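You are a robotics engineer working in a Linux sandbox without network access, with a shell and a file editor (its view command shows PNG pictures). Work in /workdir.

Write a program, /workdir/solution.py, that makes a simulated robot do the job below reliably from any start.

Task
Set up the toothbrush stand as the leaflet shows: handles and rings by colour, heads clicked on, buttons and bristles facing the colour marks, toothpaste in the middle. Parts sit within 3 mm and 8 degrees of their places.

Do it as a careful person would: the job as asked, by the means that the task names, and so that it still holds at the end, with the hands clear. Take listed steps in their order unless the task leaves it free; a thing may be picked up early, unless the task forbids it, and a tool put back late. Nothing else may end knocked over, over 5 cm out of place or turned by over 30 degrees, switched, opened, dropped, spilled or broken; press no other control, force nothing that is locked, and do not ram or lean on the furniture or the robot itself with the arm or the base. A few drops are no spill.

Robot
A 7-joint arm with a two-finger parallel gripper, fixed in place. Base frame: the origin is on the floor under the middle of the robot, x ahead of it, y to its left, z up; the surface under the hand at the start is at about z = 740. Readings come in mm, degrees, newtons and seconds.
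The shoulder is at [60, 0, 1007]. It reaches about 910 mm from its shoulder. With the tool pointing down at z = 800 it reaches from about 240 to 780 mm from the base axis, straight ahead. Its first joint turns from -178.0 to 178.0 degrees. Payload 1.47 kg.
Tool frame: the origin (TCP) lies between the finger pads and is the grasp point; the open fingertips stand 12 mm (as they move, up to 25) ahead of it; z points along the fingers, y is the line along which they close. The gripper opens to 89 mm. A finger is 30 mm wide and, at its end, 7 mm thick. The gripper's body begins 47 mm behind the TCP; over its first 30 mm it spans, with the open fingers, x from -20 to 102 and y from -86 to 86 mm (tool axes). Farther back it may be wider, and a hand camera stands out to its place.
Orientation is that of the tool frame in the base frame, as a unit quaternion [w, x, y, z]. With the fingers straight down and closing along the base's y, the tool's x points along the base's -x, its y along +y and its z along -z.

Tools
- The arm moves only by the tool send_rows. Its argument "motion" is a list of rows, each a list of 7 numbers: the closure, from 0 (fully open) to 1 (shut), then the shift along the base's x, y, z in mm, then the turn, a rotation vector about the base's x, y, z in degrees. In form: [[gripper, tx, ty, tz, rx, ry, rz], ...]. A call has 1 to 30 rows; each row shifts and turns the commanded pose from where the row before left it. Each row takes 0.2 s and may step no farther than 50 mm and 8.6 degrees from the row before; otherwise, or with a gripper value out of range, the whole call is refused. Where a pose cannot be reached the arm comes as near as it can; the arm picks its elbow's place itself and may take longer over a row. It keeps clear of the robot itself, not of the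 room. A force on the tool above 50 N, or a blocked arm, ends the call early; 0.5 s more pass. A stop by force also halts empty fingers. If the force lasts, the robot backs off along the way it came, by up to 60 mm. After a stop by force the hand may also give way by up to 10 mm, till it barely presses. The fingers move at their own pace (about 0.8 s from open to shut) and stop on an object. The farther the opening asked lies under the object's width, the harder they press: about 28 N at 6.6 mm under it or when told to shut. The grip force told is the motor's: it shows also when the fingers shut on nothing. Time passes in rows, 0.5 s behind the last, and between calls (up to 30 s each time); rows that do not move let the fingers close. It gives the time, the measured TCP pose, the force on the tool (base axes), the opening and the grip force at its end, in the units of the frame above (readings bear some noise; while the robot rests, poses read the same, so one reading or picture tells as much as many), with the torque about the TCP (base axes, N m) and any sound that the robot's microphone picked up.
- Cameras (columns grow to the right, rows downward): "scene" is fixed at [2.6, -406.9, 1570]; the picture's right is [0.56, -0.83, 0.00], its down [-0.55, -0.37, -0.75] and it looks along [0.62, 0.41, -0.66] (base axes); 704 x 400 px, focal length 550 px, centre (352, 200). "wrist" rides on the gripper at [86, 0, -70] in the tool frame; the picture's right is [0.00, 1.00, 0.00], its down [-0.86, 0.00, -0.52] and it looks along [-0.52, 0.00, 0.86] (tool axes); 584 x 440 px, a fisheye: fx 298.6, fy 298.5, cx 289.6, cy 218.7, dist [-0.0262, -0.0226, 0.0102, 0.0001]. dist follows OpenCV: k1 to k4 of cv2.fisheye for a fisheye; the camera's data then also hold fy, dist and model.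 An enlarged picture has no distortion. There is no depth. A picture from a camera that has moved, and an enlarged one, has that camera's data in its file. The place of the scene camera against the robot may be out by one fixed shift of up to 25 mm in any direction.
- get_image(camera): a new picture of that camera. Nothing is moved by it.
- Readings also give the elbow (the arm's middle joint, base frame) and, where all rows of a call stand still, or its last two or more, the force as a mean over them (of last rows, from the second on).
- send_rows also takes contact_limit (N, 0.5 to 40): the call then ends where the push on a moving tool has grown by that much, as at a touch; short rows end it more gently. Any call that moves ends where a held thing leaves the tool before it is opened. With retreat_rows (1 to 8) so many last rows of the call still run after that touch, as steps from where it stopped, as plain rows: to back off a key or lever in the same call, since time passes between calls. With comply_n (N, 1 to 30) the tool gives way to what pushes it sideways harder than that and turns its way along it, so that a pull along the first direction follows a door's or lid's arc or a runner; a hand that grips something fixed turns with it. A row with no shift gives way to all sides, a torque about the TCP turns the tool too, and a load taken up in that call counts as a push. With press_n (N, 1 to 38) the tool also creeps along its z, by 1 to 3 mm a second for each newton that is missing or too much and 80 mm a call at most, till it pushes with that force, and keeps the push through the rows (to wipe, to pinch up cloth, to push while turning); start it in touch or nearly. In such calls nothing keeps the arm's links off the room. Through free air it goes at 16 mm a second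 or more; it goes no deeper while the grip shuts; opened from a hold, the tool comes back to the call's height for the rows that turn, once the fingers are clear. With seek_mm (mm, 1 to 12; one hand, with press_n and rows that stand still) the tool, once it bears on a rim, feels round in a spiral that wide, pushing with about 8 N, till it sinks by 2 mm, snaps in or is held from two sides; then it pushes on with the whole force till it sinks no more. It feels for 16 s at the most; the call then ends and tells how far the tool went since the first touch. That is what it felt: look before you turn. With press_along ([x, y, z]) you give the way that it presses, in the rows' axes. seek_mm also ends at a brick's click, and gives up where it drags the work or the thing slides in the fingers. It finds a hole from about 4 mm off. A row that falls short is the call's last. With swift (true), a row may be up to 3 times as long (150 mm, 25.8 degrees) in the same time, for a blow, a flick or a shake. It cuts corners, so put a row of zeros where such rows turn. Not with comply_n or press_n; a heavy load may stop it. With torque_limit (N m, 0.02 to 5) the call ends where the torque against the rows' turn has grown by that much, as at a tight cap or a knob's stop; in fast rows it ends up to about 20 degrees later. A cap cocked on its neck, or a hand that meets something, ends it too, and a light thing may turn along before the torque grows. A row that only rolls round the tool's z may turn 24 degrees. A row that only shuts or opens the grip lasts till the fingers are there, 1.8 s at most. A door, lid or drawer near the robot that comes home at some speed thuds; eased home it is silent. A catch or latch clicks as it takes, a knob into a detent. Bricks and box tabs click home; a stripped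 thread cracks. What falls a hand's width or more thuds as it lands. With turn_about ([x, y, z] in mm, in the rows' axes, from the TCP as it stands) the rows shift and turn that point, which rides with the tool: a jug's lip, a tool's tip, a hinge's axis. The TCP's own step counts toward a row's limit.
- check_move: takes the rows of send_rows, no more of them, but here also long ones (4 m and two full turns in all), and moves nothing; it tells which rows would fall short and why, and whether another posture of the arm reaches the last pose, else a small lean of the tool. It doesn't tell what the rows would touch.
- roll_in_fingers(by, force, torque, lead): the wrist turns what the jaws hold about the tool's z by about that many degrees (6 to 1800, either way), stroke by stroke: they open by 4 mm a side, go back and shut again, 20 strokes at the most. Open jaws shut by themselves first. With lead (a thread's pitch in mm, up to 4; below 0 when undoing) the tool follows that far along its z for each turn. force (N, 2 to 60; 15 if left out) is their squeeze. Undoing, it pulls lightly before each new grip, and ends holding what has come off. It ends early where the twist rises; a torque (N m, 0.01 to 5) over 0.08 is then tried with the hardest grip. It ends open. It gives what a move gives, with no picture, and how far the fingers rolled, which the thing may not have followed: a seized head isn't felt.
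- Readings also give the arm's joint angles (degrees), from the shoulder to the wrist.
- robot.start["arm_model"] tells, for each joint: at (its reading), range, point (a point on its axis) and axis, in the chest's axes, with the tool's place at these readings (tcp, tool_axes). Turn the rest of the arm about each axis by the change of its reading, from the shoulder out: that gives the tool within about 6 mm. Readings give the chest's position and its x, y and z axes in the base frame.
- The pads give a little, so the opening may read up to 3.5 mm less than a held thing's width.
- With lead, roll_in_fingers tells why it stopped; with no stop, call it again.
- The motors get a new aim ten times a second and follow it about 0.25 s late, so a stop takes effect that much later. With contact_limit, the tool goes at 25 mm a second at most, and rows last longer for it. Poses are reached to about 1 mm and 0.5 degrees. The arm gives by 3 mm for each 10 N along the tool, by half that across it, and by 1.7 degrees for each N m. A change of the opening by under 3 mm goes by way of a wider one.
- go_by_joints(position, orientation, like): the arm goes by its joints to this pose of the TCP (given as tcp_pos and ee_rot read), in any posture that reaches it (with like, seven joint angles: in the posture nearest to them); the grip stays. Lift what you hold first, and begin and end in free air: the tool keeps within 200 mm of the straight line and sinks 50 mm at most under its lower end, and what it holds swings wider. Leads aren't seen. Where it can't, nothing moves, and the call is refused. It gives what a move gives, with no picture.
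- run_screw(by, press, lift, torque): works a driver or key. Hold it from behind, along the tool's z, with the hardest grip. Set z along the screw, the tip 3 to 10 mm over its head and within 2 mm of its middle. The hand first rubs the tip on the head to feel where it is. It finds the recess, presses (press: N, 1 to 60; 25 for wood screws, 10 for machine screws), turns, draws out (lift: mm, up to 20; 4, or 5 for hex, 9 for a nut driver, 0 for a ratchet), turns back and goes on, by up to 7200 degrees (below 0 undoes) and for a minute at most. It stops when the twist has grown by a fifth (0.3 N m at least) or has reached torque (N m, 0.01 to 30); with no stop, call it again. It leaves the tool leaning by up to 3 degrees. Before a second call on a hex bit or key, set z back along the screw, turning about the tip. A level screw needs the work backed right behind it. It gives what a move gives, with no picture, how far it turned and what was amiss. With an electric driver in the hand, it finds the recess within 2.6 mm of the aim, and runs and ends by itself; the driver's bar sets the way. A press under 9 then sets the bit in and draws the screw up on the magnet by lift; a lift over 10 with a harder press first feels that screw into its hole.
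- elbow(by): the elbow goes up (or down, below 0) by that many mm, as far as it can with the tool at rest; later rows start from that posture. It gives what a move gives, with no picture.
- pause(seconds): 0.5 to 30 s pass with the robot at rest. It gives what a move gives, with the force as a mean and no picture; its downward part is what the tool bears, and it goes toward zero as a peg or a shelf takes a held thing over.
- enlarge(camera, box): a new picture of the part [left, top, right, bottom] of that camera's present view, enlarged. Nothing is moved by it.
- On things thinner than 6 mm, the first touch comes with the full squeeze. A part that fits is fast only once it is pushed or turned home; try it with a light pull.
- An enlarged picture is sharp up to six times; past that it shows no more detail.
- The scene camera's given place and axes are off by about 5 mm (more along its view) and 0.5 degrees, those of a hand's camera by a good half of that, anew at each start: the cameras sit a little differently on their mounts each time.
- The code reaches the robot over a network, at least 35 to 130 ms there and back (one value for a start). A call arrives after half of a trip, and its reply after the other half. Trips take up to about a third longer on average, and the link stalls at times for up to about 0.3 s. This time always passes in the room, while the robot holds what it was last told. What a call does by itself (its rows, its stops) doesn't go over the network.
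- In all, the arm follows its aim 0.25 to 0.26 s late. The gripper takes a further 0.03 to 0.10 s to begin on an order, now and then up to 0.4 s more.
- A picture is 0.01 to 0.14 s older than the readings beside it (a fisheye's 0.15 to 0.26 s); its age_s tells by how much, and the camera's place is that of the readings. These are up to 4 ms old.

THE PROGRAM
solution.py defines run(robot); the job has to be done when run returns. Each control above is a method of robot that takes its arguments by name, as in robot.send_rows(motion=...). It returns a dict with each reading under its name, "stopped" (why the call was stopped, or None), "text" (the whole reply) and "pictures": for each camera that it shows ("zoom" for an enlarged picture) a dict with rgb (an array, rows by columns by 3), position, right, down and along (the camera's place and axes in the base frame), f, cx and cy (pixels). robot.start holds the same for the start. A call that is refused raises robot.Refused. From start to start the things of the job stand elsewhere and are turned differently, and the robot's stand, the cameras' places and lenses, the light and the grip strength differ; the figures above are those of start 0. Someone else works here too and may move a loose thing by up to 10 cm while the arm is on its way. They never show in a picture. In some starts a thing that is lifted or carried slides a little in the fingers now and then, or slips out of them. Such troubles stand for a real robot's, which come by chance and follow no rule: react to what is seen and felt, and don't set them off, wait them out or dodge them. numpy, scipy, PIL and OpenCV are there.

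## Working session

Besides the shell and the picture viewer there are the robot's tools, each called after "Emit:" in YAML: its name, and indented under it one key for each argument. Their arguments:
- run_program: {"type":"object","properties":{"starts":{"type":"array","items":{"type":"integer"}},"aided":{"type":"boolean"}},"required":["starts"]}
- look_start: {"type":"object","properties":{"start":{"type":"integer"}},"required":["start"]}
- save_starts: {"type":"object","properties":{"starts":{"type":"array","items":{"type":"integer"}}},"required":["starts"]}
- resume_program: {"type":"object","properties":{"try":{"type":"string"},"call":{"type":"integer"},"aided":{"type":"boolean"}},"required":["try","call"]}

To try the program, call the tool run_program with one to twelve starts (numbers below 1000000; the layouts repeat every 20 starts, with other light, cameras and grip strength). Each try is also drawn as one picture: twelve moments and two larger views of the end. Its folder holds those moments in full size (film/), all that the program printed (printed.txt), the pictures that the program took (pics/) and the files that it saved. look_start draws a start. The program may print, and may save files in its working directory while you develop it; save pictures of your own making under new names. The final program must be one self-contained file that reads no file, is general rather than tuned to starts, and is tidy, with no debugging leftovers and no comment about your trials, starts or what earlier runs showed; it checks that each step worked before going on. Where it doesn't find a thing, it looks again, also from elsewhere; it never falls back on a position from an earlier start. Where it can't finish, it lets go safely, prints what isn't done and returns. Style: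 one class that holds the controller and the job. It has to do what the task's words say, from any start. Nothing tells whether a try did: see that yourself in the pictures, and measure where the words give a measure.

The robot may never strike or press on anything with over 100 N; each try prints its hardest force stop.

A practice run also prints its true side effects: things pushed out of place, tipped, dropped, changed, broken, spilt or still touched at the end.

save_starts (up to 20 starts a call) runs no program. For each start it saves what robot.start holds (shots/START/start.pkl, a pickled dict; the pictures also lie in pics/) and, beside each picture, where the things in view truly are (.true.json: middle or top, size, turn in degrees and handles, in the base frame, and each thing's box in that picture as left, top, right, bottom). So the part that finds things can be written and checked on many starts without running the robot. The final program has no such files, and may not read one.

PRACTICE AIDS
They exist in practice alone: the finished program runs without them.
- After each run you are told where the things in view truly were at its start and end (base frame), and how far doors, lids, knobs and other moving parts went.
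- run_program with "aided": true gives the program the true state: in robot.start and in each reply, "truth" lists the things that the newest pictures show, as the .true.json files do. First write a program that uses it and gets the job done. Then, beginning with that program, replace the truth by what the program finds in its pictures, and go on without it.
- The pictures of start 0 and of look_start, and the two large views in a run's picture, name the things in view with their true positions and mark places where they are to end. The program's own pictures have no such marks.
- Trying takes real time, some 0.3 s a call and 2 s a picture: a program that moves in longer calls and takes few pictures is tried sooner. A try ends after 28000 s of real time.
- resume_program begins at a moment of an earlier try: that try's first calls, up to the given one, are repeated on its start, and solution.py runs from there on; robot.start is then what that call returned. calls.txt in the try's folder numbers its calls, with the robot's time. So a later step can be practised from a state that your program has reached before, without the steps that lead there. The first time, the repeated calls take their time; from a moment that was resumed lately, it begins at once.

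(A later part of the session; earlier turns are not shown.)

View /workdir/view/a.png

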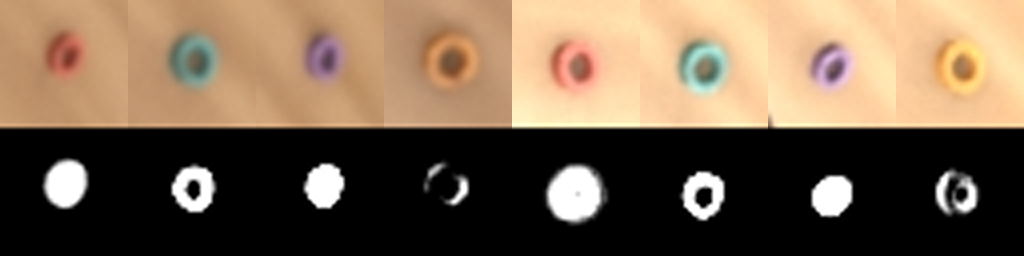

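```bash
cd /workdir; wc -l src/* dev/*; cat src/a_shapes.py
```

```text
   355 src/a_shapes.py
   318 src/b_vision.py
   101 src/c_plans.py
   632 src/d_job.py
    43 dev/ba0.py
     1 dev/build.sh
    19 dev/cases.py
    21 dev/col.py
    18 dev/common.py
     2 dev/e0.npy
    10 dev/h.py
    91 dev/lib0.py
    89 dev/mock.py
    12 dev/mont.py
    31 dev/rect.py
    21 dev/t1.py
    14 dev/t2.py
    57 dev/wrap.py
  1835 total
"""Sets up the toothbrush stand: handles, rings, heads, then the toothpaste.

Every thing is a known shape whose pose is found with the wrist camera: first by
a search over colours, then by fitting its outline to enlarged pictures. Grasps
and paths are chosen with a model of the arm and the hand. Lengths are in mm,
angles in degrees, and poses are 4 x 4 matrices in the base frame.
"""
from functools import lru_cache
from types import SimpleNamespace

import cv2
import numpy as np
from scipy.optimize import linear_sum_assignment
from scipy.spatial import ConvexHull
from scipy.spatial.transform import Rotation

# --------------------------------------------------------------------------- poses

UP = np.array([0.0, 0.0, 1.0])


def pose(position=(0, 0, 0), rotation=np.eye(3)):
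    """One pose, or a stack of them."""
    position, rotation = np.asarray(position, float), np.asarray(rotation, float)
    result = np.zeros(np.broadcast_shapes(position.shape[:-1], rotation.shape[:-2]) + (4, 4))
    result[..., :3, :3], result[..., :3, 3], result[..., 3, 3] = rotation, position, 1
    return result


def turn(vector):
    """The rotation matrix of a rotation vector, or of each in a list."""
    return Rotation.from_rotvec(np.asarray(vector, float), degrees=True).as_matrix()


def spin(angle):
    return turn(np.multiply.outer(angle, UP))


def turn_between(first, second):
    """The rotation vector that takes the first pose's axes to the second's."""
    change = second[..., :3, :3] @ np.swapaxes(first[..., :3, :3], -1, -2)
    return Rotation.from_matrix(change).as_rotvec(degrees=True)


def shifted(start, by):
    return pose(start[..., :3, 3] + by, start[..., :3, :3])


def between(first, second, fractions):
    """Poses on the straight line from the first to the second."""
    fractions = np.asarray(fractions, float)[:, None]
    return pose(first[:3, 3] + fractions * (second[:3, 3] - first[:3, 3]),
                turn(fractions * turn_between(first, second)) @ first[:3, :3])


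def carried(frame, points):
    """Points given in a frame, or in each of a stack of frames, in base coordinates."""
    return points @ np.swapaxes(frame[..., :3, :3], -1, -2) + frame[..., None, :3, 3]


def length(vectors):
    return np.sqrt(np.sum(np.square(vectors), axis=-1))


def unit(vectors):
    return vectors / (length(vectors)[..., None] + 1e-12)


def bearing(vectors):
    return np.degrees(np.arctan2(vectors[..., 1], vectors[..., 0]))


def wrapped(angle):
    return (angle + 180) % 360 - 180


def tilt_of(frame):
    return np.degrees(np.arccos(np.clip(frame[..., 2, 2], -1, 1)))


def leaning(azimuth, lean):
    """Tool axes with the fingers leaning from straight down toward an azimuth, camera on top."""
    return spin(azimuth) @ turn(np.multiply.outer(lean, [0, -1, 0])) @ np.diag([1.0, -1.0, -1.0])


# --------------------------------------------------------------------------- the kit
# A thing's origin is the middle of its foot, z is up, and its front (marks, button,
# bristles) is toward -y. It is drawn from convex pieces, and kept clear of as solids.

COLOURS = ("red", "teal", "purple", "orange")
SOCKETS = (-127.4, -65.7, 65.7, 127.4)
PEGS = (-69.0, -23.0, 23.0, 69.0)
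STAND_TOP, SOCKET_FLOOR, SOCKET_RIM, RACK_TOP = 22.0, 22.0, 52.0, 10.0
SHOULDER, NECK_TOP, SHAFT_TOP = 140.0, 149.4, 167.4
MARK_Y, BUTTON_Z, BRUSH_Z = -32.5, 90.0, 64.7
LEAFLET_LEAN = 26.8


def circle(radius, z, corners=32, angles=None):
    angles = np.radians(np.arange(corners) * 360 / corners if angles is None else angles)
    return np.c_[radius * np.cos(angles), radius * np.sin(angles), np.full(len(angles), z)]


def turned(*profile, corners=32):
    """The corners of a turned piece, from (z, radius) pairs."""
    return np.concatenate([circle(radius, z, corners) for z, radius in profile])


def block(xs, ys, zs):
    return np.array([(x, y, z) for x in xs for y in ys for z in zs], float)


def facing_front(points, x, z):
    """Lays a turned piece down so that it points to the front, with its axis at x and z."""
    return np.c_[points[:, 0] + x, -points[:, 2], points[:, 1] + z]


def piece(colour, corners, weight=1.0, sharp=True):
    """The weight is its say in the search; only sharp outlines are fitted."""
    return SimpleNamespace(colour=colour, corners=corners, weight=weight, sharp=sharp)


def column(colour, *profile, **options):
    return [piece(colour, turned(low, high), **options) for low, high in zip(profile, profile[1:])]


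def handle_shape(colour):
    button = facing_front(turned((11.0, 6.0), (13.9, 6.0), (14.5, 5.2), corners=24), 0, 0)
    pieces = [piece("pale", turned((0, 12), (1.5, 13.5), (35, 13.5)), 0.3, False)]
    pieces += column(colour, (35, 13.5), (50, 13.5), (65, 13.5), (80, 13.5), (100, 13.5), (125, 12.5))
    pieces += [piece("white", button * [1, 1, 1.5] + [0, 0, BUTTON_Z], 2),
               piece("white", turned((125, 12.45), (139, 10.8), (SHOULDER, 9.8))),
               piece("white", turned((SHOULDER, 5.5), (148.4, 5.5), (NECK_TOP, 4.5))),
               piece("steel", turned((NECK_TOP, 2), (166, 2), (SHAFT_TOP, 1.1)), 0, False)]
    return pieces, [(0, 0, 13.5, 0, 125), (0, 0, 12, 125, SHOULDER), (0, 0, 5.5, SHOULDER, NECK_TOP),
                    (0, 0, 2.5, NECK_TOP, SHAFT_TOP)], []


def ring_shape(colour):
    section = ((0, 7.2), (0, 9.4), (0.6, 10), (8.4, 10), (9, 9.4), (9, 7.2), (8.3, 6.5), (0.7, 6.5))
    pieces = [piece(colour, np.concatenate([circle(r, z, angles=start + np.array([0, 7.5, 15]))
                                            for z, r in section]))
              for start in range(0, 360, 15)]
    return pieces, [(0, 0, 10, 0, 9)], []


def head_shape(_):
    pieces = [piece("white", turned((0, 6.7), (0.5, 7.2), (10, 7.2)))]
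    pieces += column("white", (10, 7.2), (25, 5.4), (40, 3.6), (58, 3.15))
    pieces += [piece("white", facing_front(turned((-3.5, 5.9), (-2.4, 7.0), (3.4, 7.0)), 0, BRUSH_Z)),
               piece("tufts", facing_front(turned((3.4, 4.4), (10.8, 4.4)), 0, BRUSH_Z), 0, False)]
    tuft = turned((3.4, 1.1), (10.8, 1.1), corners=6)
    for number, (x, z, _) in enumerate(circle(5.3, 0, 12)):
        colour, weight = ("bristle", 3) if number % 2 else ("tufts", 0)
        pieces.append(piece(colour, facing_front(tuft, x, BRUSH_Z + z), weight, weight > 0))
    return pieces, [(0, 0, 7.2, 0, 22), (0, 0, 5.5, 22, 40), (0, 0, 3.6, 40, 58), (0, -3.5, 9, 57.5, 72)], []


def paste_shape(_):
    pieces = [piece("pale", turned((0, 16.5), (1.5, 18), (31, 18)), 0.3, False)]
    pieces += column("green", (31, 18.05), (46, 18.05), weight=2)
    pieces += column("white", (46, 18), (68, 18), (90, 18), (112, 18))
    pieces += [piece("green", turned((112, 17.5), (128, 17.5), (138, 14.6), (140, 13), (142, 6)), 2)]
    return pieces, [(0, 0, 18, 0, 142)], []


def stand_shape(mark_colours):
    base = ((-160, 160), (-45, 45), (0, STAND_TOP))
    sockets = [(x, 0, 18.5, STAND_TOP, SOCKET_RIM) for x in SOCKETS] + [(0, 0, 23, STAND_TOP, 46)]
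    pieces = [piece("dark", block((x, x + 40), *base[1:]), 1, False) for x in range(-160, 160, 40)]
    pieces += [piece("dark", turned((low, r), (high, r)) + [x, y, 0], 0.3, False) for x, y, r, low, high in sockets]
    pieces += [piece(colour, block((x - 14, x + 14), (MARK_Y - 6.5, MARK_Y + 6.5), (STAND_TOP + 0.4, STAND_TOP + 0.6)), 12)
               for x, colour in zip(SOCKETS, mark_colours)]
    return pieces, sockets, [(np.eye(3), base)]


def rack_shape(_):
    base = ((-90, 90), (-25, 25), (0, RACK_TOP))
    pieces = [piece("blue", block((x, x + 30), *base[1:])) for x in range(-90, 90, 30)]
    return pieces, [(x, 0, 2, RACK_TOP, 22) for x in PEGS], [(np.eye(3), base)]


def leaflet_shape(_):
    lean = turn([-LEAFLET_LEAN, 0, 0])
    pieces = [piece("paper", block((x, x + 70), (0, 3), (z, z + 59.4)) @ lean.T, 1, False)
              for x in range(-210, 210, 70) for z in np.arange(5) * 59.4]
    return pieces, [], [(lean, ((-210, 210), (0, 60), (0, 297))), (np.eye(3), ((-210, 210), (0, 193), (0, 5)))]


SHAPES = dict(handle=handle_shape, ring=ring_shape, head=head_shape, paste=paste_shape,
              stand=stand_shape, rack=rack_shape, leaflet=leaflet_shape)
# The diameter where a part is gripped and on which it lies, and its height.
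WIDTH = dict(handle=27.0, ring=20.0, head=14.4, paste=36.0)
HEIGHT = dict(handle=SHAFT_TOP, ring=9.0, head=72.0, paste=142.0)


def surface_probes(pieces, count=260):
    """Points spread over the outside of the pieces, with their normals and colours."""
    random = np.random.default_rng(0)
    hulls = [ConvexHull(part.corners) for part in pieces]
    total = sum(hull.area * part.weight for part, hull in zip(pieces, hulls))
    points, normals, colours = [], [], []
    for part, hull in zip(pieces, hulls):
        faces = part.corners[hull.simplices]
        areas = length(np.cross(faces[:, 1] - faces[:, 0], faces[:, 2] - faces[:, 0]))
        draws = int(8 * count * hull.area * part.weight / total)
        chosen = random.choice(len(faces), draws, p=areas / areas.sum())
        spots = np.einsum("nk,nkd->nd", random.dirichlet(np.ones(3), draws), faces[chosen])
        outward = hull.equations[chosen, :3]
        bare = np.ones(draws, bool)
        for other in hulls:
            bare &= ((spots + 0.1 * outward) @ other.equations[:, :3].T + other.equations[:, 3]).max(axis=1) > 0
        points += list(spots[bare])
        normals += list(outward[bare])
        colours += [part.colour] * int(bare.sum())
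    kept = random.permutation(len(points))[:count]
    return np.array(points)[kept], np.array(normals)[kept], np.array(colours)[kept]


@lru_cache(maxsize=None)
def shape_of(kind, colour=None):
    """Cylinders are (x, y, radius, low, high); boxes are (axes, ranges along them)."""
    pieces, cylinders, boxes = SHAPES[kind](colour)
    points, normals, colours = surface_probes(pieces)
    corners = np.concatenate([part.corners for part in pieces])
    middle = (corners.min(axis=0) + corners.max(axis=0)) / 2
    skin = [circle(radius, z, 6) + [x, y, 0] for x, y, radius, low, high in cylinders
            for z in np.linspace(low, high, int((high - low) / 14) + 2)]
    return SimpleNamespace(pieces=pieces, cylinders=cylinders, boxes=boxes, corners=corners, middle=middle,
                           reach=length(corners - middle).max() + 60 * (kind == "leaflet"),
                           skin=np.concatenate(skin or [corners]), points=points, normals=normals, colours=colours)


def new_thing(kind, colour=None):
    """A thing's host is what it sits on; a lost thing's pose is only where it was last seen."""
    name = f"{colour} {kind}" if colour in COLOURS else kind
    return SimpleNamespace(kind=kind, colour=colour, name=name, shape=shape_of(kind, colour),
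                           pose=None, host=None, lost=True, faced=False)


def middle_of(thing):
    return carried(thing.pose, thing.shape.middle[None])[0]


def distance_to(thing, points):
    """Distances from points to a thing's cylinders, and to its boxes."""
    local = (points - thing.pose[:3, 3]) @ thing.pose[:3, :3]
    round_parts, flat_parts = np.full((2,) + points.shape[:-1], np.inf)
    for x, y, radius, low, high in thing.shape.cylinders:
        across = np.hypot(local[..., 0] - x, local[..., 1] - y) - radius
        along = np.maximum(low - local[..., 2], local[..., 2] - high)
        gap = np.hypot(np.maximum(across, 0), np.maximum(along, 0)) + np.minimum(np.maximum(across, along), 0)
        round_parts = np.minimum(round_parts, gap)
    for axes, ranges in thing.shape.boxes:
        low, high = np.transpose(ranges)
        outside = np.maximum(low - local @ axes, local @ axes - high)
        flat_parts = np.minimum(flat_parts, length(np.maximum(outside, 0)) + np.minimum(outside.max(axis=-1), 0))
    return round_parts, flat_parts


# --------------------------------------------------------------------------- the hand and the arm

FULL_OPENING = 89.0
FINGER_HALF_WIDTH = 15.0
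CAMERA_PLACE = np.array([86.0, 0.0, -70.0])
CAMERA_AXES = np.array([[0, 1, 0], [-0.856, 0, -0.517], [-0.517, 0, 0.856]])


def finger_joints(opening):
    """The linkage of one finger as (y, z) in the tool frame: tip, inner joint, outer joint, knuckle."""
    swing = np.arcsin((opening / 2 - 9) / 55)
    outer = np.array([opening / 2 + 26, 55 * np.cos(swing) - 91])
    knuckle = np.array([35 + 51 * np.sin(swing + 0.43), 51 * np.cos(swing + 0.43) - 91])
    return outer + [-26, 61], outer + [-15, 15], outer, knuckle


def hand_pieces(opening):
    """The hand as the wrist camera sees it."""
    tip, inner, outer, knuckle = finger_joints(opening)
    finger = [block((-16, 16), tip[0] + np.array([0.5, 7.5]), tip[1] + np.array([-40, 0])),
              block((-9, 9), tip[0] + np.array([7.5, 14.5]), tip[1] + np.array([-45, -8]))]
    for first, second, half_width in ((inner, outer, 9), (outer, knuckle, 7), (inner, (20, -76), 14)):
        finger.append(np.concatenate([circle(7.5, x, 8)[:, [2, 0, 1]] + [0, *joint]
                                      for x in (-half_width, half_width) for joint in (first, second)]))
    body = [block((-21, 25), (y, y + 26), (-60, -46)) for y in range(-52, 52, 26)]
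    return [corners * [1, side, 1] for corners in finger for side in (1, -1)] + body


def hand_balls(opening):
    """The hand as rows of (x, y, z, radius), and how many of them, at the front, are finger plates."""
    tip, inner, outer, knuckle = finger_joints(opening)
    plate = [(x, tip[0] + y, tip[1] - z, 0) for x in (-15, -5, 5, 15) for y in (0, 7.5) for z in (0, 13, 26, 40)]
    links = [(x, tip[0] + 10.5, tip[1] - z, 4) for x in (-5, 5) for z in (12, 22, 32, 42)]
    for first, second, xs in ((inner, outer, (-2, 2)), (outer, knuckle, (0,)), (knuckle, (35, -91), (0,)),
                              (inner, (20, -76), (-7, 7))):
        links += [(x, y, z, 7.5) for x in xs for y, z in np.linspace(first, second, 5)]
    fingers = [(x, side * y, z, r) for x, y, z, r in plate + links for side in (1, -1)]
    body = [(x, y, -57, 10) for x in (-14, 0, 14) for y in np.linspace(-41, 41, 7)]
    body += [(0, y * (51 - r), z, r) for z, r in ((-73, 28), (-90, 31), (-110, 34), (-135, 38)) for y in (-1, 0, 1)]
    body += [(0, 0, -165, 42), (0, -45, -166, 14), (0, 45, -166, 14)]
    body += [(-46, y, z, 13) for y in (-8, 8) for z in (-90, -101, -112)]
    body += [(91, 0, -83, 22)] + [(x, 0, z, 9) for x, z in np.linspace((42, -118), (74, -97), 4)]
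    return np.array(fingers + body, float), 2 * len(plate)


def arm_chain(start):
    model, chest = start["arm_model"], pose(start["chest position"], np.transpose(start["chest axes"]))
    return SimpleNamespace(at=np.array(model["at"]), limits=np.array(model["range"]),
                           points=carried(chest, np.array(model["point"])),
                           axes=unit(np.array(model["axis"]) @ chest[:3, :3].T),
                           tool=chest @ pose(model["tcp"], np.transpose(model["tool_axes"])))


def forward(chain, joints):
    """For a stack of postures: the tool's poses, and a point on and the direction of each joint's axis."""
    moved, points, axes = np.broadcast_to(np.eye(4), (len(joints), 4, 4)), [], []
    for point, axis, angle in zip(chain.points, chain.axes, (joints - chain.at).T):
        points.append(moved[:, :3, :3] @ point + moved[:, :3, 3])
        axes.append(moved[:, :3, :3] @ axis)
        rotation = turn(np.outer(angle, axis))
        moved = moved @ pose(point - rotation @ point, rotation)
    return moved @ chain.tool, np.stack(points, axis=1), np.stack(axes, axis=1)


def inverse(chain, targets):
    """Elbow-up postures for a stack of tool poses, and whether each is reached with room to spare."""
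    heading = bearing(targets[:, :3, 3] - 247 * targets[:, :3, 2] - chain.points[0])
    joints = np.tile([0.0, 20, 0, 100, 0, 50, 0], (len(targets), 1))
    joints[:, 0] = heading
    joints[:, 6] = wrapped(heading - bearing(-targets[:, :3, 1]) + 90)
    low, high = chain.limits.T + [[8], [-8]]
    low[3] = 38
    for step in range(36):
        tools, points, axes = forward(chain, joints)
        error = np.c_[targets[:, :3, 3] - tools[:, :3, 3], 300 * np.radians(turn_between(tools, targets))]
        jacobian = np.concatenate([np.cross(axes, tools[:, None, :3, 3] - points), 300 * axes], axis=2)
        pull = np.zeros_like(joints)
        pull[:, 2] = -0.5 * np.radians(joints[:, 2]) * (step < 26)
        rest = error - np.einsum("njk,nj->nk", jacobian, pull)
        gram = np.swapaxes(jacobian, 1, 2) @ jacobian + 100 * np.eye(6)
        change = np.degrees(pull + (jacobian @ np.linalg.solve(gram, rest[..., None]))[..., 0])
        joints = np.clip(joints + change / np.maximum(1, np.abs(change).max(axis=1, keepdims=True) / 20), low, high)
    return joints, length(error) < 1


def arm_balls(chain, joints):
    """The wrist and the forearm as balls: their middles for each posture, and their radii."""
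    tools, points, axes = forward(chain, joints)
    wrist, elbow = points[:, 5], points[:, 3]
    middles = [tools[:, :3, 3] - back * tools[:, :3, 2] for back in (195, 235, 260)]
    middles += [wrist + side * axes[:, 5] for side in (-35, 35)]
    middles += [wrist - back * axes[:, 4] for back in (50, 110, 170, 230, 290)] + [elbow]
    return np.stack(middles, axis=1), np.array([46, 48, 48, 50, 50, 66, 60, 56, 56, 60, 85.0])
```

```bash
cd /workdir; cat src/b_vision.py; cat src/c_plans.py
```

```text
# --------------------------------------------------------------------------- pictures

# Hue, half the hue's range, least and most saturation, least and most brightness. Hue and
# saturation are of log colour ratios about white; brightness is the log of that over the wood's.
TONES = dict(red=(-10, 27, 0.3, 9, -9, 9), orange=(-64, 26, 0.56, 9, -0.6, 9), wood=(-60, 32, 0.21, 0.6, -9, 9),
             green=(-133, 32, 0.15, 9, -9, 9), teal=(-177, 29, 0.17, 9, -9, 9), blue=(135, 35, 0.06, 0.3, -0.5, 9),
             bristle=(130, 35, 0.28, 9, -9, 9), purple=(55, 42, 0.16, 9, -9, 9), white=(0, 999, -9, 0.19, -0.35, 9),
             paper=(0, 999, -9, 0.17, -9, 9), pale=(0, 999, -9, 0.3, -0.6, 9), dark=(0, 999, -9, 0.2, -9, -0.15))
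WHITE_FROM_WOOD = np.array([-0.19, 0.25])


def log_colour(rgb):
    logs = np.log(np.asarray(rgb, np.float32) + 4)
    return np.stack([logs[..., 0] - logs[..., 1], logs[..., 2] - logs[..., 1], logs.max(axis=-1)], axis=-1)


def neutral_of(rgb):
    """White's colour ratios and the wood's brightness, from a picture that mostly shows the table."""
    height, width = rgb.shape[:2]
    pixels = rgb[height // 5:height * 3 // 5, width // 4:width * 3 // 4].reshape(-1, 3)
    logs = log_colour(pixels)
    warmth = logs[:, 0] - logs[:, 1]
    wood = np.abs(warmth - np.percentile(warmth, 70)) < 0.12
    unclipped = wood & (pixels[:, 0] <= max(250, np.percentile(pixels[wood, 0], 10)))
    return np.r_[np.median(logs[unclipped, :2], axis=0) + WHITE_FROM_WOOD, np.median(logs[wood, 2])]


def likeness(colour, tones):
    """From 0 to 1, how much each of the tones (log colours less the neutral) looks like a colour."""
    if colour == "mark":
        return np.max([likeness(each, tones) for each in COLOURS], axis=0)
    hue, spread, least, most, darkest, brightest = TONES[colour]
    saturation = np.hypot(tones[..., 0], tones[..., 1])
    margins = ((spread - np.abs(wrapped(bearing(tones) - hue))) / 14,
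               (saturation - least) / (0.03 + 0.2 * max(least, 0)), (most - saturation) / 0.07,
               (tones[..., 2] - darkest) / 0.25, (brightest - tones[..., 2]) / 0.25)
    return np.clip(0.5 + np.min(margins, axis=0), 0, 1)


def new_view(picture, neutral, tool, opening):
    return SimpleNamespace(picture=picture, tool=tool, opening=opening, maps={},
                           tones=(log_colour(picture["rgb"]) - neutral).astype(np.float32),
                           origin=None, axes=None)


def aim_view(view, mount):
    """Places a view's camera, given the error of its mount (a shift and a turn in its own axes)."""
    picture = view.picture
    axes = Rotation.from_matrix([picture["right"], picture["down"], picture["along"]]).as_matrix()
    view.origin, view.axes = picture["position"] + mount[:3] @ axes, turn(mount[3:]) @ axes


def colour_map(view, colour):
    if colour not in view.maps:
        view.maps[colour] = likeness(colour, view.tones)
    return view.maps[colour]


def bent(angle, dist):
    square = angle * angle
    return angle * (1 + square * (dist[0] + square * (dist[1] + square * (dist[2] + square * dist[3]))))


def project(view, points):
    """The pixels (column, row) at which points appear."""
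    picture, local = view.picture, (points - view.origin) @ view.axes.T
    if "dist" in picture:
        off_axis = np.hypot(local[..., 0], local[..., 1]) + 1e-9
        scale = bent(np.minimum(np.arctan2(off_axis, local[..., 2]), 1.5), picture["dist"]) / off_axis
    else:
        scale = 1 / np.maximum(local[..., 2], 1)
    focal = [picture["f"], picture.get("fy", picture["f"])]
    return local[..., :2] * scale[..., None] * focal + [picture["cx"] - 0.5, picture["cy"] - 0.5]


def rays(view, pixels):
    picture = view.picture
    flat = (pixels - [picture["cx"] - 0.5, picture["cy"] - 0.5]) / picture["f"]
    if "dist" in picture:
        angles = np.linspace(0, 1.4, 200)
        flat = unit(flat) * np.tan(np.interp(length(flat), bent(angles, picture["dist"]), angles))[:, None]
    return unit(np.c_[flat, np.ones(len(flat))] @ view.axes)


def draw(view, things, hand=True):
    """Paints the hand and the things, far to near.

    Returns a picture of piece numbers (-1 where there is none) and, for each number,
    the thing (None for the hand), its piece, and the outline as pixels and as points.
    """
    height, width = view.tones.shape[:2]
    items = [(None, piece("hand", corners), view.tool) for corners in hand_pieces(view.opening) if hand]
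    items += [(thing, part, thing.pose) for thing in things for part in thing.shape.pieces]
    drawn = []
    for thing, part, frame in items:
        points = carried(frame, part.corners)
        if ((points - view.origin) @ view.axes[2]).min() < 8:
            continue
        pixels = project(view, points)
        if (pixels.max(axis=0) < 0).any() or (pixels.min(axis=0) > (width, height)).any():
            continue
        hull = cv2.convexHull(pixels.astype(np.float32), returnPoints=False)[:, 0]
        underlay = thing is not None and thing.shape.boxes and part.corners[:, 2].max() <= STAND_TOP + 1
        depth = 1e5 - part.corners[:, 2].max() if underlay else length(points.mean(axis=0) - view.origin)
        drawn.append((depth, thing, part, pixels[hull], points[hull]))
    drawn = [entry[1:] for entry in sorted(drawn, key=lambda entry: -entry[0])]
    numbers = np.full((height, width), -1, np.int16)
    for number, (_, _, pixels, _) in enumerate(drawn):
        cv2.fillConvexPoly(numbers, np.round(pixels * 16).astype(np.int32), number, shift=4)
    return numbers, drawn


def open_ground(view, thing, drawing, anywhere=False):
    """Where in a view a thing could show: not behind the hand, nor where the drawing has other things."""
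    numbers, drawn = drawing
    reach = np.inf if anywhere else length(middle_of(thing) - view.origin) + 10
    hides = [owner is not thing and length(points.mean(axis=0) - view.origin) < reach
             and (anywhere or owner is None or owner.kind not in ("stand", "rack"))
             for owner, _, _, points in drawn]
    covered = np.array(hides + [False])[numbers] | (view.picture["rgb"].max(axis=-1) < 12)
    ground = cv2.dilate(covered.astype(np.uint8), np.ones((3, 3))) == 0
    ground[[0, -1]], ground[:, [0, -1]] = False, False
    return ground


def agreement(shape, poses, views, grounds):
    """For each pose: how well the views' colours agree with the shape (-1 to 1), and in how many views' worth."""
    points = carried(poses, shape.points)
    normals = shape.normals @ np.swapaxes(poses[:, :3, :3], 1, 2)
    names, which = np.unique(shape.colours, return_inverse=True)
    total, seen = np.zeros((2, len(poses)))
    for view, ground in zip(views, grounds):
        maps = np.stack([colour_map(view, name) for name in names])
        sight = view.origin - points
        distance = length(sight)
        facing = np.sum(normals * sight, axis=-1) / distance
        inside = np.where(facing > 0.2, facing, 0)
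        beside = 0.5 * (np.abs(facing) < 0.3)
        rim = beside > 0
        inside[rim] = 0
        gap = 1.5 + 2 * distance / view.picture["f"]
        pixels = np.round(project(view, points + normals * (rim * gap)[..., None])).astype(int)
        columns = np.clip(pixels[..., 0], 0, ground.shape[1] - 1)
        rows = np.clip(pixels[..., 1], 0, ground.shape[0] - 1)
        like, wood = maps[which, rows, columns], colour_map(view, "wood")[rows, columns]
        votes = inside * (like - (1 - like) * (0.4 + 0.6 * wood)) + beside * (0.5 + 0.5 * wood - 1.5 * like)
        whole = (inside + beside).sum(axis=1) + 1e-6
        total += (votes * ground[rows, columns]).sum(axis=1) / whole
        seen += ((inside + beside) * ground[rows, columns]).sum(axis=1) / whole
    return total / (seen + 0.25), seen


def climb(shape, poses, views, grounds, jitter, random, frame=np.eye(3)):
    """Improves candidate poses by ever smaller random changes; returns the best and its agreement.

    The jitter is along and about the frame's axes, and lastly about the thing's own axis.
    """
    for step in range(9):
        scores, seen = agreement(shape, poses, views, grounds)
        best = poses[np.argsort(-scores * np.sqrt(seen + 0.1))[:max(4, 40 >> step)]]
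        parents = best[np.arange(200) % len(best)]
        noise = random.normal(size=(200, 7)) * jitter * 0.72 ** step * random.uniform(0.2, 1.2, (200, 1))
        rotations = turn(noise[:, 3:6] @ frame.T) @ parents[:, :3, :3] @ spin(noise[:, 6])
        middles = carried(parents, shape.middle[None])[:, 0] + noise[:, :3] @ frame.T
        poses = np.concatenate([best, pose(middles - rotations @ shape.middle, rotations)])
    return best[0], agreement(shape, best[:1], views, grounds)[0][0]


def face_front(thing, views, grounds):
    """Spins a handle or a head till its button or bristles lie where they show; returns how well they do."""
    colour = "white" if thing.kind == "handle" else "bristle"
    start, scores = thing.pose, []
    angles = np.arange(0, 360, 10.0)
    for angle in angles:
        thing.pose, score = start @ pose(rotation=spin(angle)), 0.0
        for view, ground in zip(views, grounds):
            numbers, drawn = draw(view, [thing], hand=False)
            front = np.array([part.colour == colour and part.weight > 1 for _, part, _, _ in drawn] + [False])
            pixel_area = (length(middle_of(thing) - view.origin) / view.picture["f"]) ** 2
            score += np.sum(colour_map(view, colour)[front[numbers] & ground] - 0.3) * pixel_area
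        scores.append(score)
    thing.pose = start @ pose(rotation=spin(angles[np.argmax(scores)]))
    return max(scores)


def seed_poses(shape, colour, attitudes, views, grounds, random):
    """Turns each attitude at random, and slides it till one of its points of a colour meets a pixel of it."""
    origins, directions = [], []
    for view, ground in zip(views, grounds):
        mask = ((colour_map(view, colour) > 0.6) & ground).astype(np.uint8)
        _, blobs, stats, _ = cv2.connectedComponentsWithStats(mask)
        area = stats[blobs[rows, columns], cv2.CC_STAT_AREA]
        kept = (area >= 5) & (random.random(len(area)) < 30 / area ** 0.7)
        directions.append(rays(view, np.c_[columns, rows][kept]))
        origins.append(np.tile(view.origin, (kept.sum(), 1)))
    origins, directions = np.concatenate(origins), np.concatenate(directions)
    downward = np.flatnonzero(directions[:, 2] < -0.25)
    if not len(downward):
        return attitudes[:0]
    chosen = random.choice(downward, len(attitudes))
    poses = pose(rotation=spin(random.uniform(0, 360, len(attitudes)))) @ attitudes
    sights = directions[chosen]
    own = np.flatnonzero(shape.colours == colour)[None].repeat(len(poses), axis=0)
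    facing = np.einsum("npd,nd->np", shape.normals[own], np.einsum("nij,ni->nj", poses[:, :3, :3], -sights))
    probes = own[np.arange(len(poses)), np.argmax(facing * random.random(facing.shape), axis=1)]
    spots = np.einsum("nij,nj->ni", poses[:, :3, :3], shape.points[probes]) + poses[:, :3, 3]
    hits = origins[chosen] + sights * ((spots[:, 2] - origins[chosen, 2]) / sights[:, 2])[:, None]
    return shifted(poses, hits - spots)


def outline(view, thing, others):
    """Points on the visible colour edges of a thing, their outward normals in the picture, and their colours."""
    numbers, drawn = draw(view, others + [thing])
    height, width = numbers.shape
    colours = np.array([part.colour for _, part, _, _ in drawn] + ["none"])
    own = np.array([owner is thing for owner, *_ in drawn] + [False])
    step = max(2.5, view.picture["f"] / length(middle_of(thing) - view.origin))
    found = [(np.zeros((0, 3)), np.zeros((0, 2)), colours[:0])]
    for number, (owner, part, pixels, points) in enumerate(drawn):
        if owner is not thing or not part.sharp:
            continue
        sides = np.roll(pixels, -1, axis=0) - pixels
        ends = np.cumsum(length(sides))
        along = np.arange(step / 2, ends[-1], step)
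        side = np.searchsorted(ends, along)
        share = 1 - ((ends[side] - along) / length(sides)[side])[:, None]
        spots = points[side] + share * (np.roll(points, -1, axis=0) - points)[side]
        normals = unit(sides[side]) @ [[0, -1], [1, 0]]
        near = np.round(project(view, spots)[:, None] + normals[:, None] * [[-2], [2], [3.5]]).astype(int)
        framed = ((near > 2) & (near < (width - 3, height - 3))).all(axis=(1, 2))
        shown = numbers[np.clip(near[..., 1], 0, height - 1), np.clip(near[..., 0], 0, width - 1)]
        alike = colours[shown] == part.colour
        kept = framed & own[shown[:, 0]] & alike[:, 0] & ~alike[:, 1:].any(axis=1) & (shown[:, 1] < number)
        found.append((spots[kept], normals[kept], colours[np.full(kept.sum(), number)]))
    return [np.concatenate(column_) for column_ in zip(*found)]


def edge_strengths(view, pixels, normals, colours, reach):
    """Along each normal: the offsets at which the given colour seems to end, and how clearly it does."""
    offsets = np.arange(-reach - 3, reach + 4)
    lines = pixels[:, None] + normals[:, None] * offsets[:, None]
    tones = 0
    for across in (-1, 0, 1):
        spots = (lines + across * normals[:, None, ::-1] * [1, -1]).astype(np.float32)
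        tones = tones + cv2.remap(view.tones, spots, None, cv2.INTER_LINEAR, borderMode=cv2.BORDER_REPLICATE) / 3
    like = np.zeros(tones.shape[:2])
    for colour in set(colours):
        like[colours == colour] = likeness("pale" if colour == "white" else colour, tones[colours == colour])
    rgb = np.exp(tones[..., 2:] + np.stack([tones[..., 0], 0 * like, tones[..., 1]], axis=-1)
                 - np.maximum(0, tones[..., :2].max(axis=-1, keepdims=True)))
    slope = length(rgb[:, 2:] - rgb[:, :-2])
    before, here, after = slope[:, 1:-3], slope[:, 2:-2], slope[:, 3:-1]
    change = length((tones[:, 5:-1] - tones[:, 1:-5]) * [1.5, 1.5, 1])
    ending = np.where((colours == "white")[:, None], 1, 1 - 0.9 * like[:, 6:])
    strengths = ((here > before) & (here >= after)) * np.clip(change / 0.2 - 0.25, 0, 1) * like[:, :-6] * ending
    peaks = np.clip(0.5 * (before - after) / np.minimum(before - 2 * here + after, -1e-9), -0.5, 0.5)
    return offsets[3:-3] + peaks, strengths


def edge_terms(view, thing, others, frame, pivot, search):
    """A view's edge candidates in mm, and how each edge moves with the thing's pose and the camera's mount."""
    points, normals, colours = outline(view, thing, others)
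    if len(points) < 8:
        return None
    pixels = project(view, points)
    slopes = np.stack([np.sum((project(view, points + 0.01 * axis) - pixels) * normals, axis=1) / 0.01
                       for axis in np.eye(3)], axis=1)
    scale = length(slopes)
    offsets, strengths = edge_strengths(view, pixels, normals, colours, int(np.clip(search * scale.mean(), 3, 45)))
    slopes /= scale[:, None]
    local, local_slopes = (points - view.origin) @ view.axes.T, slopes @ view.axes.T
    jacobian = np.c_[slopes @ frame, np.radians(np.cross(points - pivot, slopes)) @ frame,
                     -local_slopes, np.radians(np.cross(local, local_slopes))]
    return SimpleNamespace(offsets=offsets / scale[:, None], strengths=strengths, jacobian=jacobian,
                           noise=0.1 + 0.25 / scale.mean())


def fit(thing, views, others, freedom, frame=np.eye(3), pivot=None, search=4.0, mount=None):
    """Moves a thing till its outline lies on the edges in the views.

    The freedom tells how far it may be off along and about the frame's axes through the pivot.
    A given mount error is refined along with it. Returns the share of the outline that met an
    edge, and how uncertain the six coordinates remain.
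    """
    start = thing.pose
    pivot = middle_of(thing) if pivot is None else pivot
    stiffness = 1 / np.square(np.r_[freedom, [1e-5] * 6 if mount is None else [4, 4, 4, 0.5, 0.5, 0.5]])
    state = np.r_[np.zeros(6), np.zeros(6) if mount is None else mount]
    share, normal = 0.0, np.diag(stiffness)
    for widths in ((0.6, 0.45, 0.3, 0.2), (0.25, 0.15, 0.1, 0), (0.1, 0, 0), (0, 0)):
        terms = [edge_terms(view, thing, others, frame, pivot + frame @ state[:3], search * (0.4 + 1.5 * widths[0]))
                 for view in views]
        terms = [term for term in terms if term]
        if not terms:
            break
        change = np.zeros(12)
        for width in np.repeat(widths, 2):
            normal, pull, met = np.diag(stiffness), -stiffness * (state + change), []
            for term in terms:
                misses = term.offsets - (term.jacobian @ change)[:, None]
                weights = term.strengths * np.exp(-0.5 * (misses / max(width * search, 2 * term.noise)) ** 2)
                met.append(weights.max(axis=1))
                weights /= (weights.sum(axis=1, keepdims=True) + 0.15) * term.noise ** 2 * 6
                normal += term.jacobian.T @ (term.jacobian * weights.sum(axis=1)[:, None])
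                pull += term.jacobian.T @ (weights * misses).sum(axis=1)
            change += np.linalg.solve(normal, pull)
            share = np.concatenate(met).mean()
        state += change
        rotation = turn(frame @ state[3:6])
        thing.pose = pose(pivot + frame @ state[:3] - rotation @ pivot, rotation) @ start
        if mount is not None:
            mount[:] = state[6:]
            for view in views:
                aim_view(view, mount)
    return share, np.sqrt(np.diag(np.linalg.inv(normal)))[:6]


# --------------------------------------------------------------------------- grasps and clearances

# Ways to grip a standing and a lying part: the fingers' lean from its axis, how far above its foot
# their lowest corner is, how far its axis lies ahead of that corner, and a cost.
STANDING_GRIPS = dict(handle=((30, 100, 7, 0), (18, 100, 10.5, 0.1), (45, 100, 2, 0.2), (60, 100, -3, 0.8)),
                      ring=((15, 2, 8, 0), (25, 2, 4, 0.1), (35, 2, 1.7, 0.4), (45, 2, 0, 1.2)),
                      head=((20, 2.5, 5.6, 0), (30, 2.5, 2.7, 0.1), (40, 2.5, 0.8, 0.3), (50, 2.5, -0.5, 1.2)),
                      paste=((30, 88, 7, 0), (45, 84, 2, 0), (60, 84, -3, 0.2), (75, 84, -8, 0.5)))
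LYING_GRIPS = dict(handle=((60, 40, 3.5, 0), (50, 38, 7.5, 0.2), (70, 40, -1, 0.3), (90, 42, -11, 0.5)),
                   ring=((88, 1.5, -7, 0), (78, 1.5, -2, 0)),
                   head=((60, 2.5, 10, 0), (50, 2.5, 14.3, 0.2), (88, 2.5, -4, 0.5)),
                   paste=((60, 60, 1, 0), (50, 60, 5, 0.1), (75, 60, -6, 0.2), (90, 60, -14, 0.5)))
# How deep a part goes onto or into its host, and over how much of that it is a close fit.
DEPTH = dict(handle=30.0, ring=SHAFT_TOP - SHOULDER, head=SHAFT_TOP - NECK_TOP, paste=26.0)
ENTERED = dict(handle=10.0, ring=4.5, head=13.5, paste=10.0)
TOLERANCES = (2.5, 2.0, 5.0, 5.0)
APPROACH = dict(handle=80.0, ring=50.0, head=85.0, paste=80.0)
PICK_GAP, RELEASE_GAP, LIFT_GAP = 14.0, 10.0, 12.0
LEAST_GAP, TRAVEL_GAP = 3.5, 28.0


def lying(part):
    return tilt_of(part.pose) > 45


def axis_frame(thing, side):
    """Axes with z along a thing's own, and y as near to a given direction as that allows."""
    axis = thing.pose[:3, 2]
    across = unit(np.cross(side, axis))
    return np.c_[across, np.cross(axis, across), axis]


def grasps_of(part):
    """Tool poses in the part's own frame, and their costs."""
    if lying(part):
        grips, azimuths = LYING_GRIPS[part.kind], [bearing(-part.pose[2, :3])]
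    else:
        grips, azimuths = STANDING_GRIPS[part.kind], np.arange(0, 360, 10.0)
    azimuth, lean, low, ahead, cost = np.array([(azimuth, *grip) for grip in grips for azimuth in azimuths]).T
    rotations = leaning(azimuth, lean)
    corners = np.einsum("nij,nj->ni", spin(azimuth), np.c_[-ahead, 0 * low, low])
    tip = finger_joints(WIDTH[part.kind])[0][1]
    return pose(corners - rotations @ [-FINGER_HALF_WIDTH, 0, tip], rotations), cost


def drawn_back(tools, distance):
    return shifted(tools, -distance * tools[..., :3, 2])


def gaps_of(points, radii, things, table, slack=0.0, hosts=()):
    """For each set of balls, the least gap to the table and the things.

    The slack is added where a ball may come close: to flat supports, and to the hosts.
    """
    radii, slack = (np.broadcast_to(each, points.shape[:-1]) for each in (radii, slack))
    gaps = np.minimum(points[..., 2] - table - radii + slack, 60)
    for thing in things:
        near = length(points - middle_of(thing)) - radii < thing.shape.reach + 60
        if near.any():
            round_parts, flat_parts = distance_to(thing, points[near])
            round_parts += slack[near] * any(thing is host for host in hosts)
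            gaps[near] = np.minimum(gaps[near], np.minimum(round_parts, flat_parts + slack[near]) - radii[near])
    return gaps.min(axis=-1)


def hand_gaps(tools, opening, things, table, hosts=None):
    """With hosts given, the finger plates are at work and may come close to them and to the table."""
    balls, plates = hand_balls(opening)
    slack = 9.0 * (np.arange(len(balls)) < plates) * (hosts is not None)
    return gaps_of(carried(tools, balls[:, :3]), balls[:, 3], things, table, slack, hosts or ())


def strain_of(joints, reached):
    """The cost of postures: near the end of the reach or of the roll, or with the wrist nearly straight."""
    cost = (joints[:, 6] / 130) ** 4 + (np.maximum(0, 35 - joints[:, 5]) / 22) ** 2
    cost += (np.maximum(0, 60 - joints[:, 3]) / 22) ** 2 + (np.maximum(0, 10 - joints[:, 1]) / 35) ** 2
    return np.where(reached & (joints[:, 5] > 12), cost, np.inf)


def crowding_of(gaps, wanted=18.0, least=LEAST_GAP):
    return np.where(gaps > least, 3 * (np.maximum(0, wanted - gaps) / (wanted - least)) ** 2, np.inf)


def paced(path, gaps):
    """Picks one pose a row from a fine path: slow near things and at both ends."""
    steps = length(np.diff(path[:, :3, 3], axis=0))
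    turns = length(turn_between(path[:-1], path[1:]))
    done = np.cumsum(steps + 4 * turns)
    speeds = np.minimum(5 + 0.7 * np.maximum(gaps[1:], 0), np.sqrt(50 + 22 * np.minimum(done, done[-1] - done)))
    times = np.r_[0, np.cumsum(np.maximum(steps, 6 * turns) / np.minimum(speeds, 45) + 1e-9)]
    marks = np.interp(np.linspace(0, times[-1], int(times[-1]) + 2)[1:], times, np.arange(len(path)))
    lower = np.minimum(marks.astype(int), len(path) - 2)
    return np.concatenate([between(path[index], path[index + 1], [mark - index]) for index, mark in zip(lower, marks)])


def straight(first, second, step):
    """Poses from the first (left out) to the second, at most a step apart."""
    span = max(length(second[:3, 3] - first[:3, 3]), 6 * length(turn_between(first, second)))
    return between(first, second, np.linspace(0, 1, int(span / step) + 2)[1:])
```

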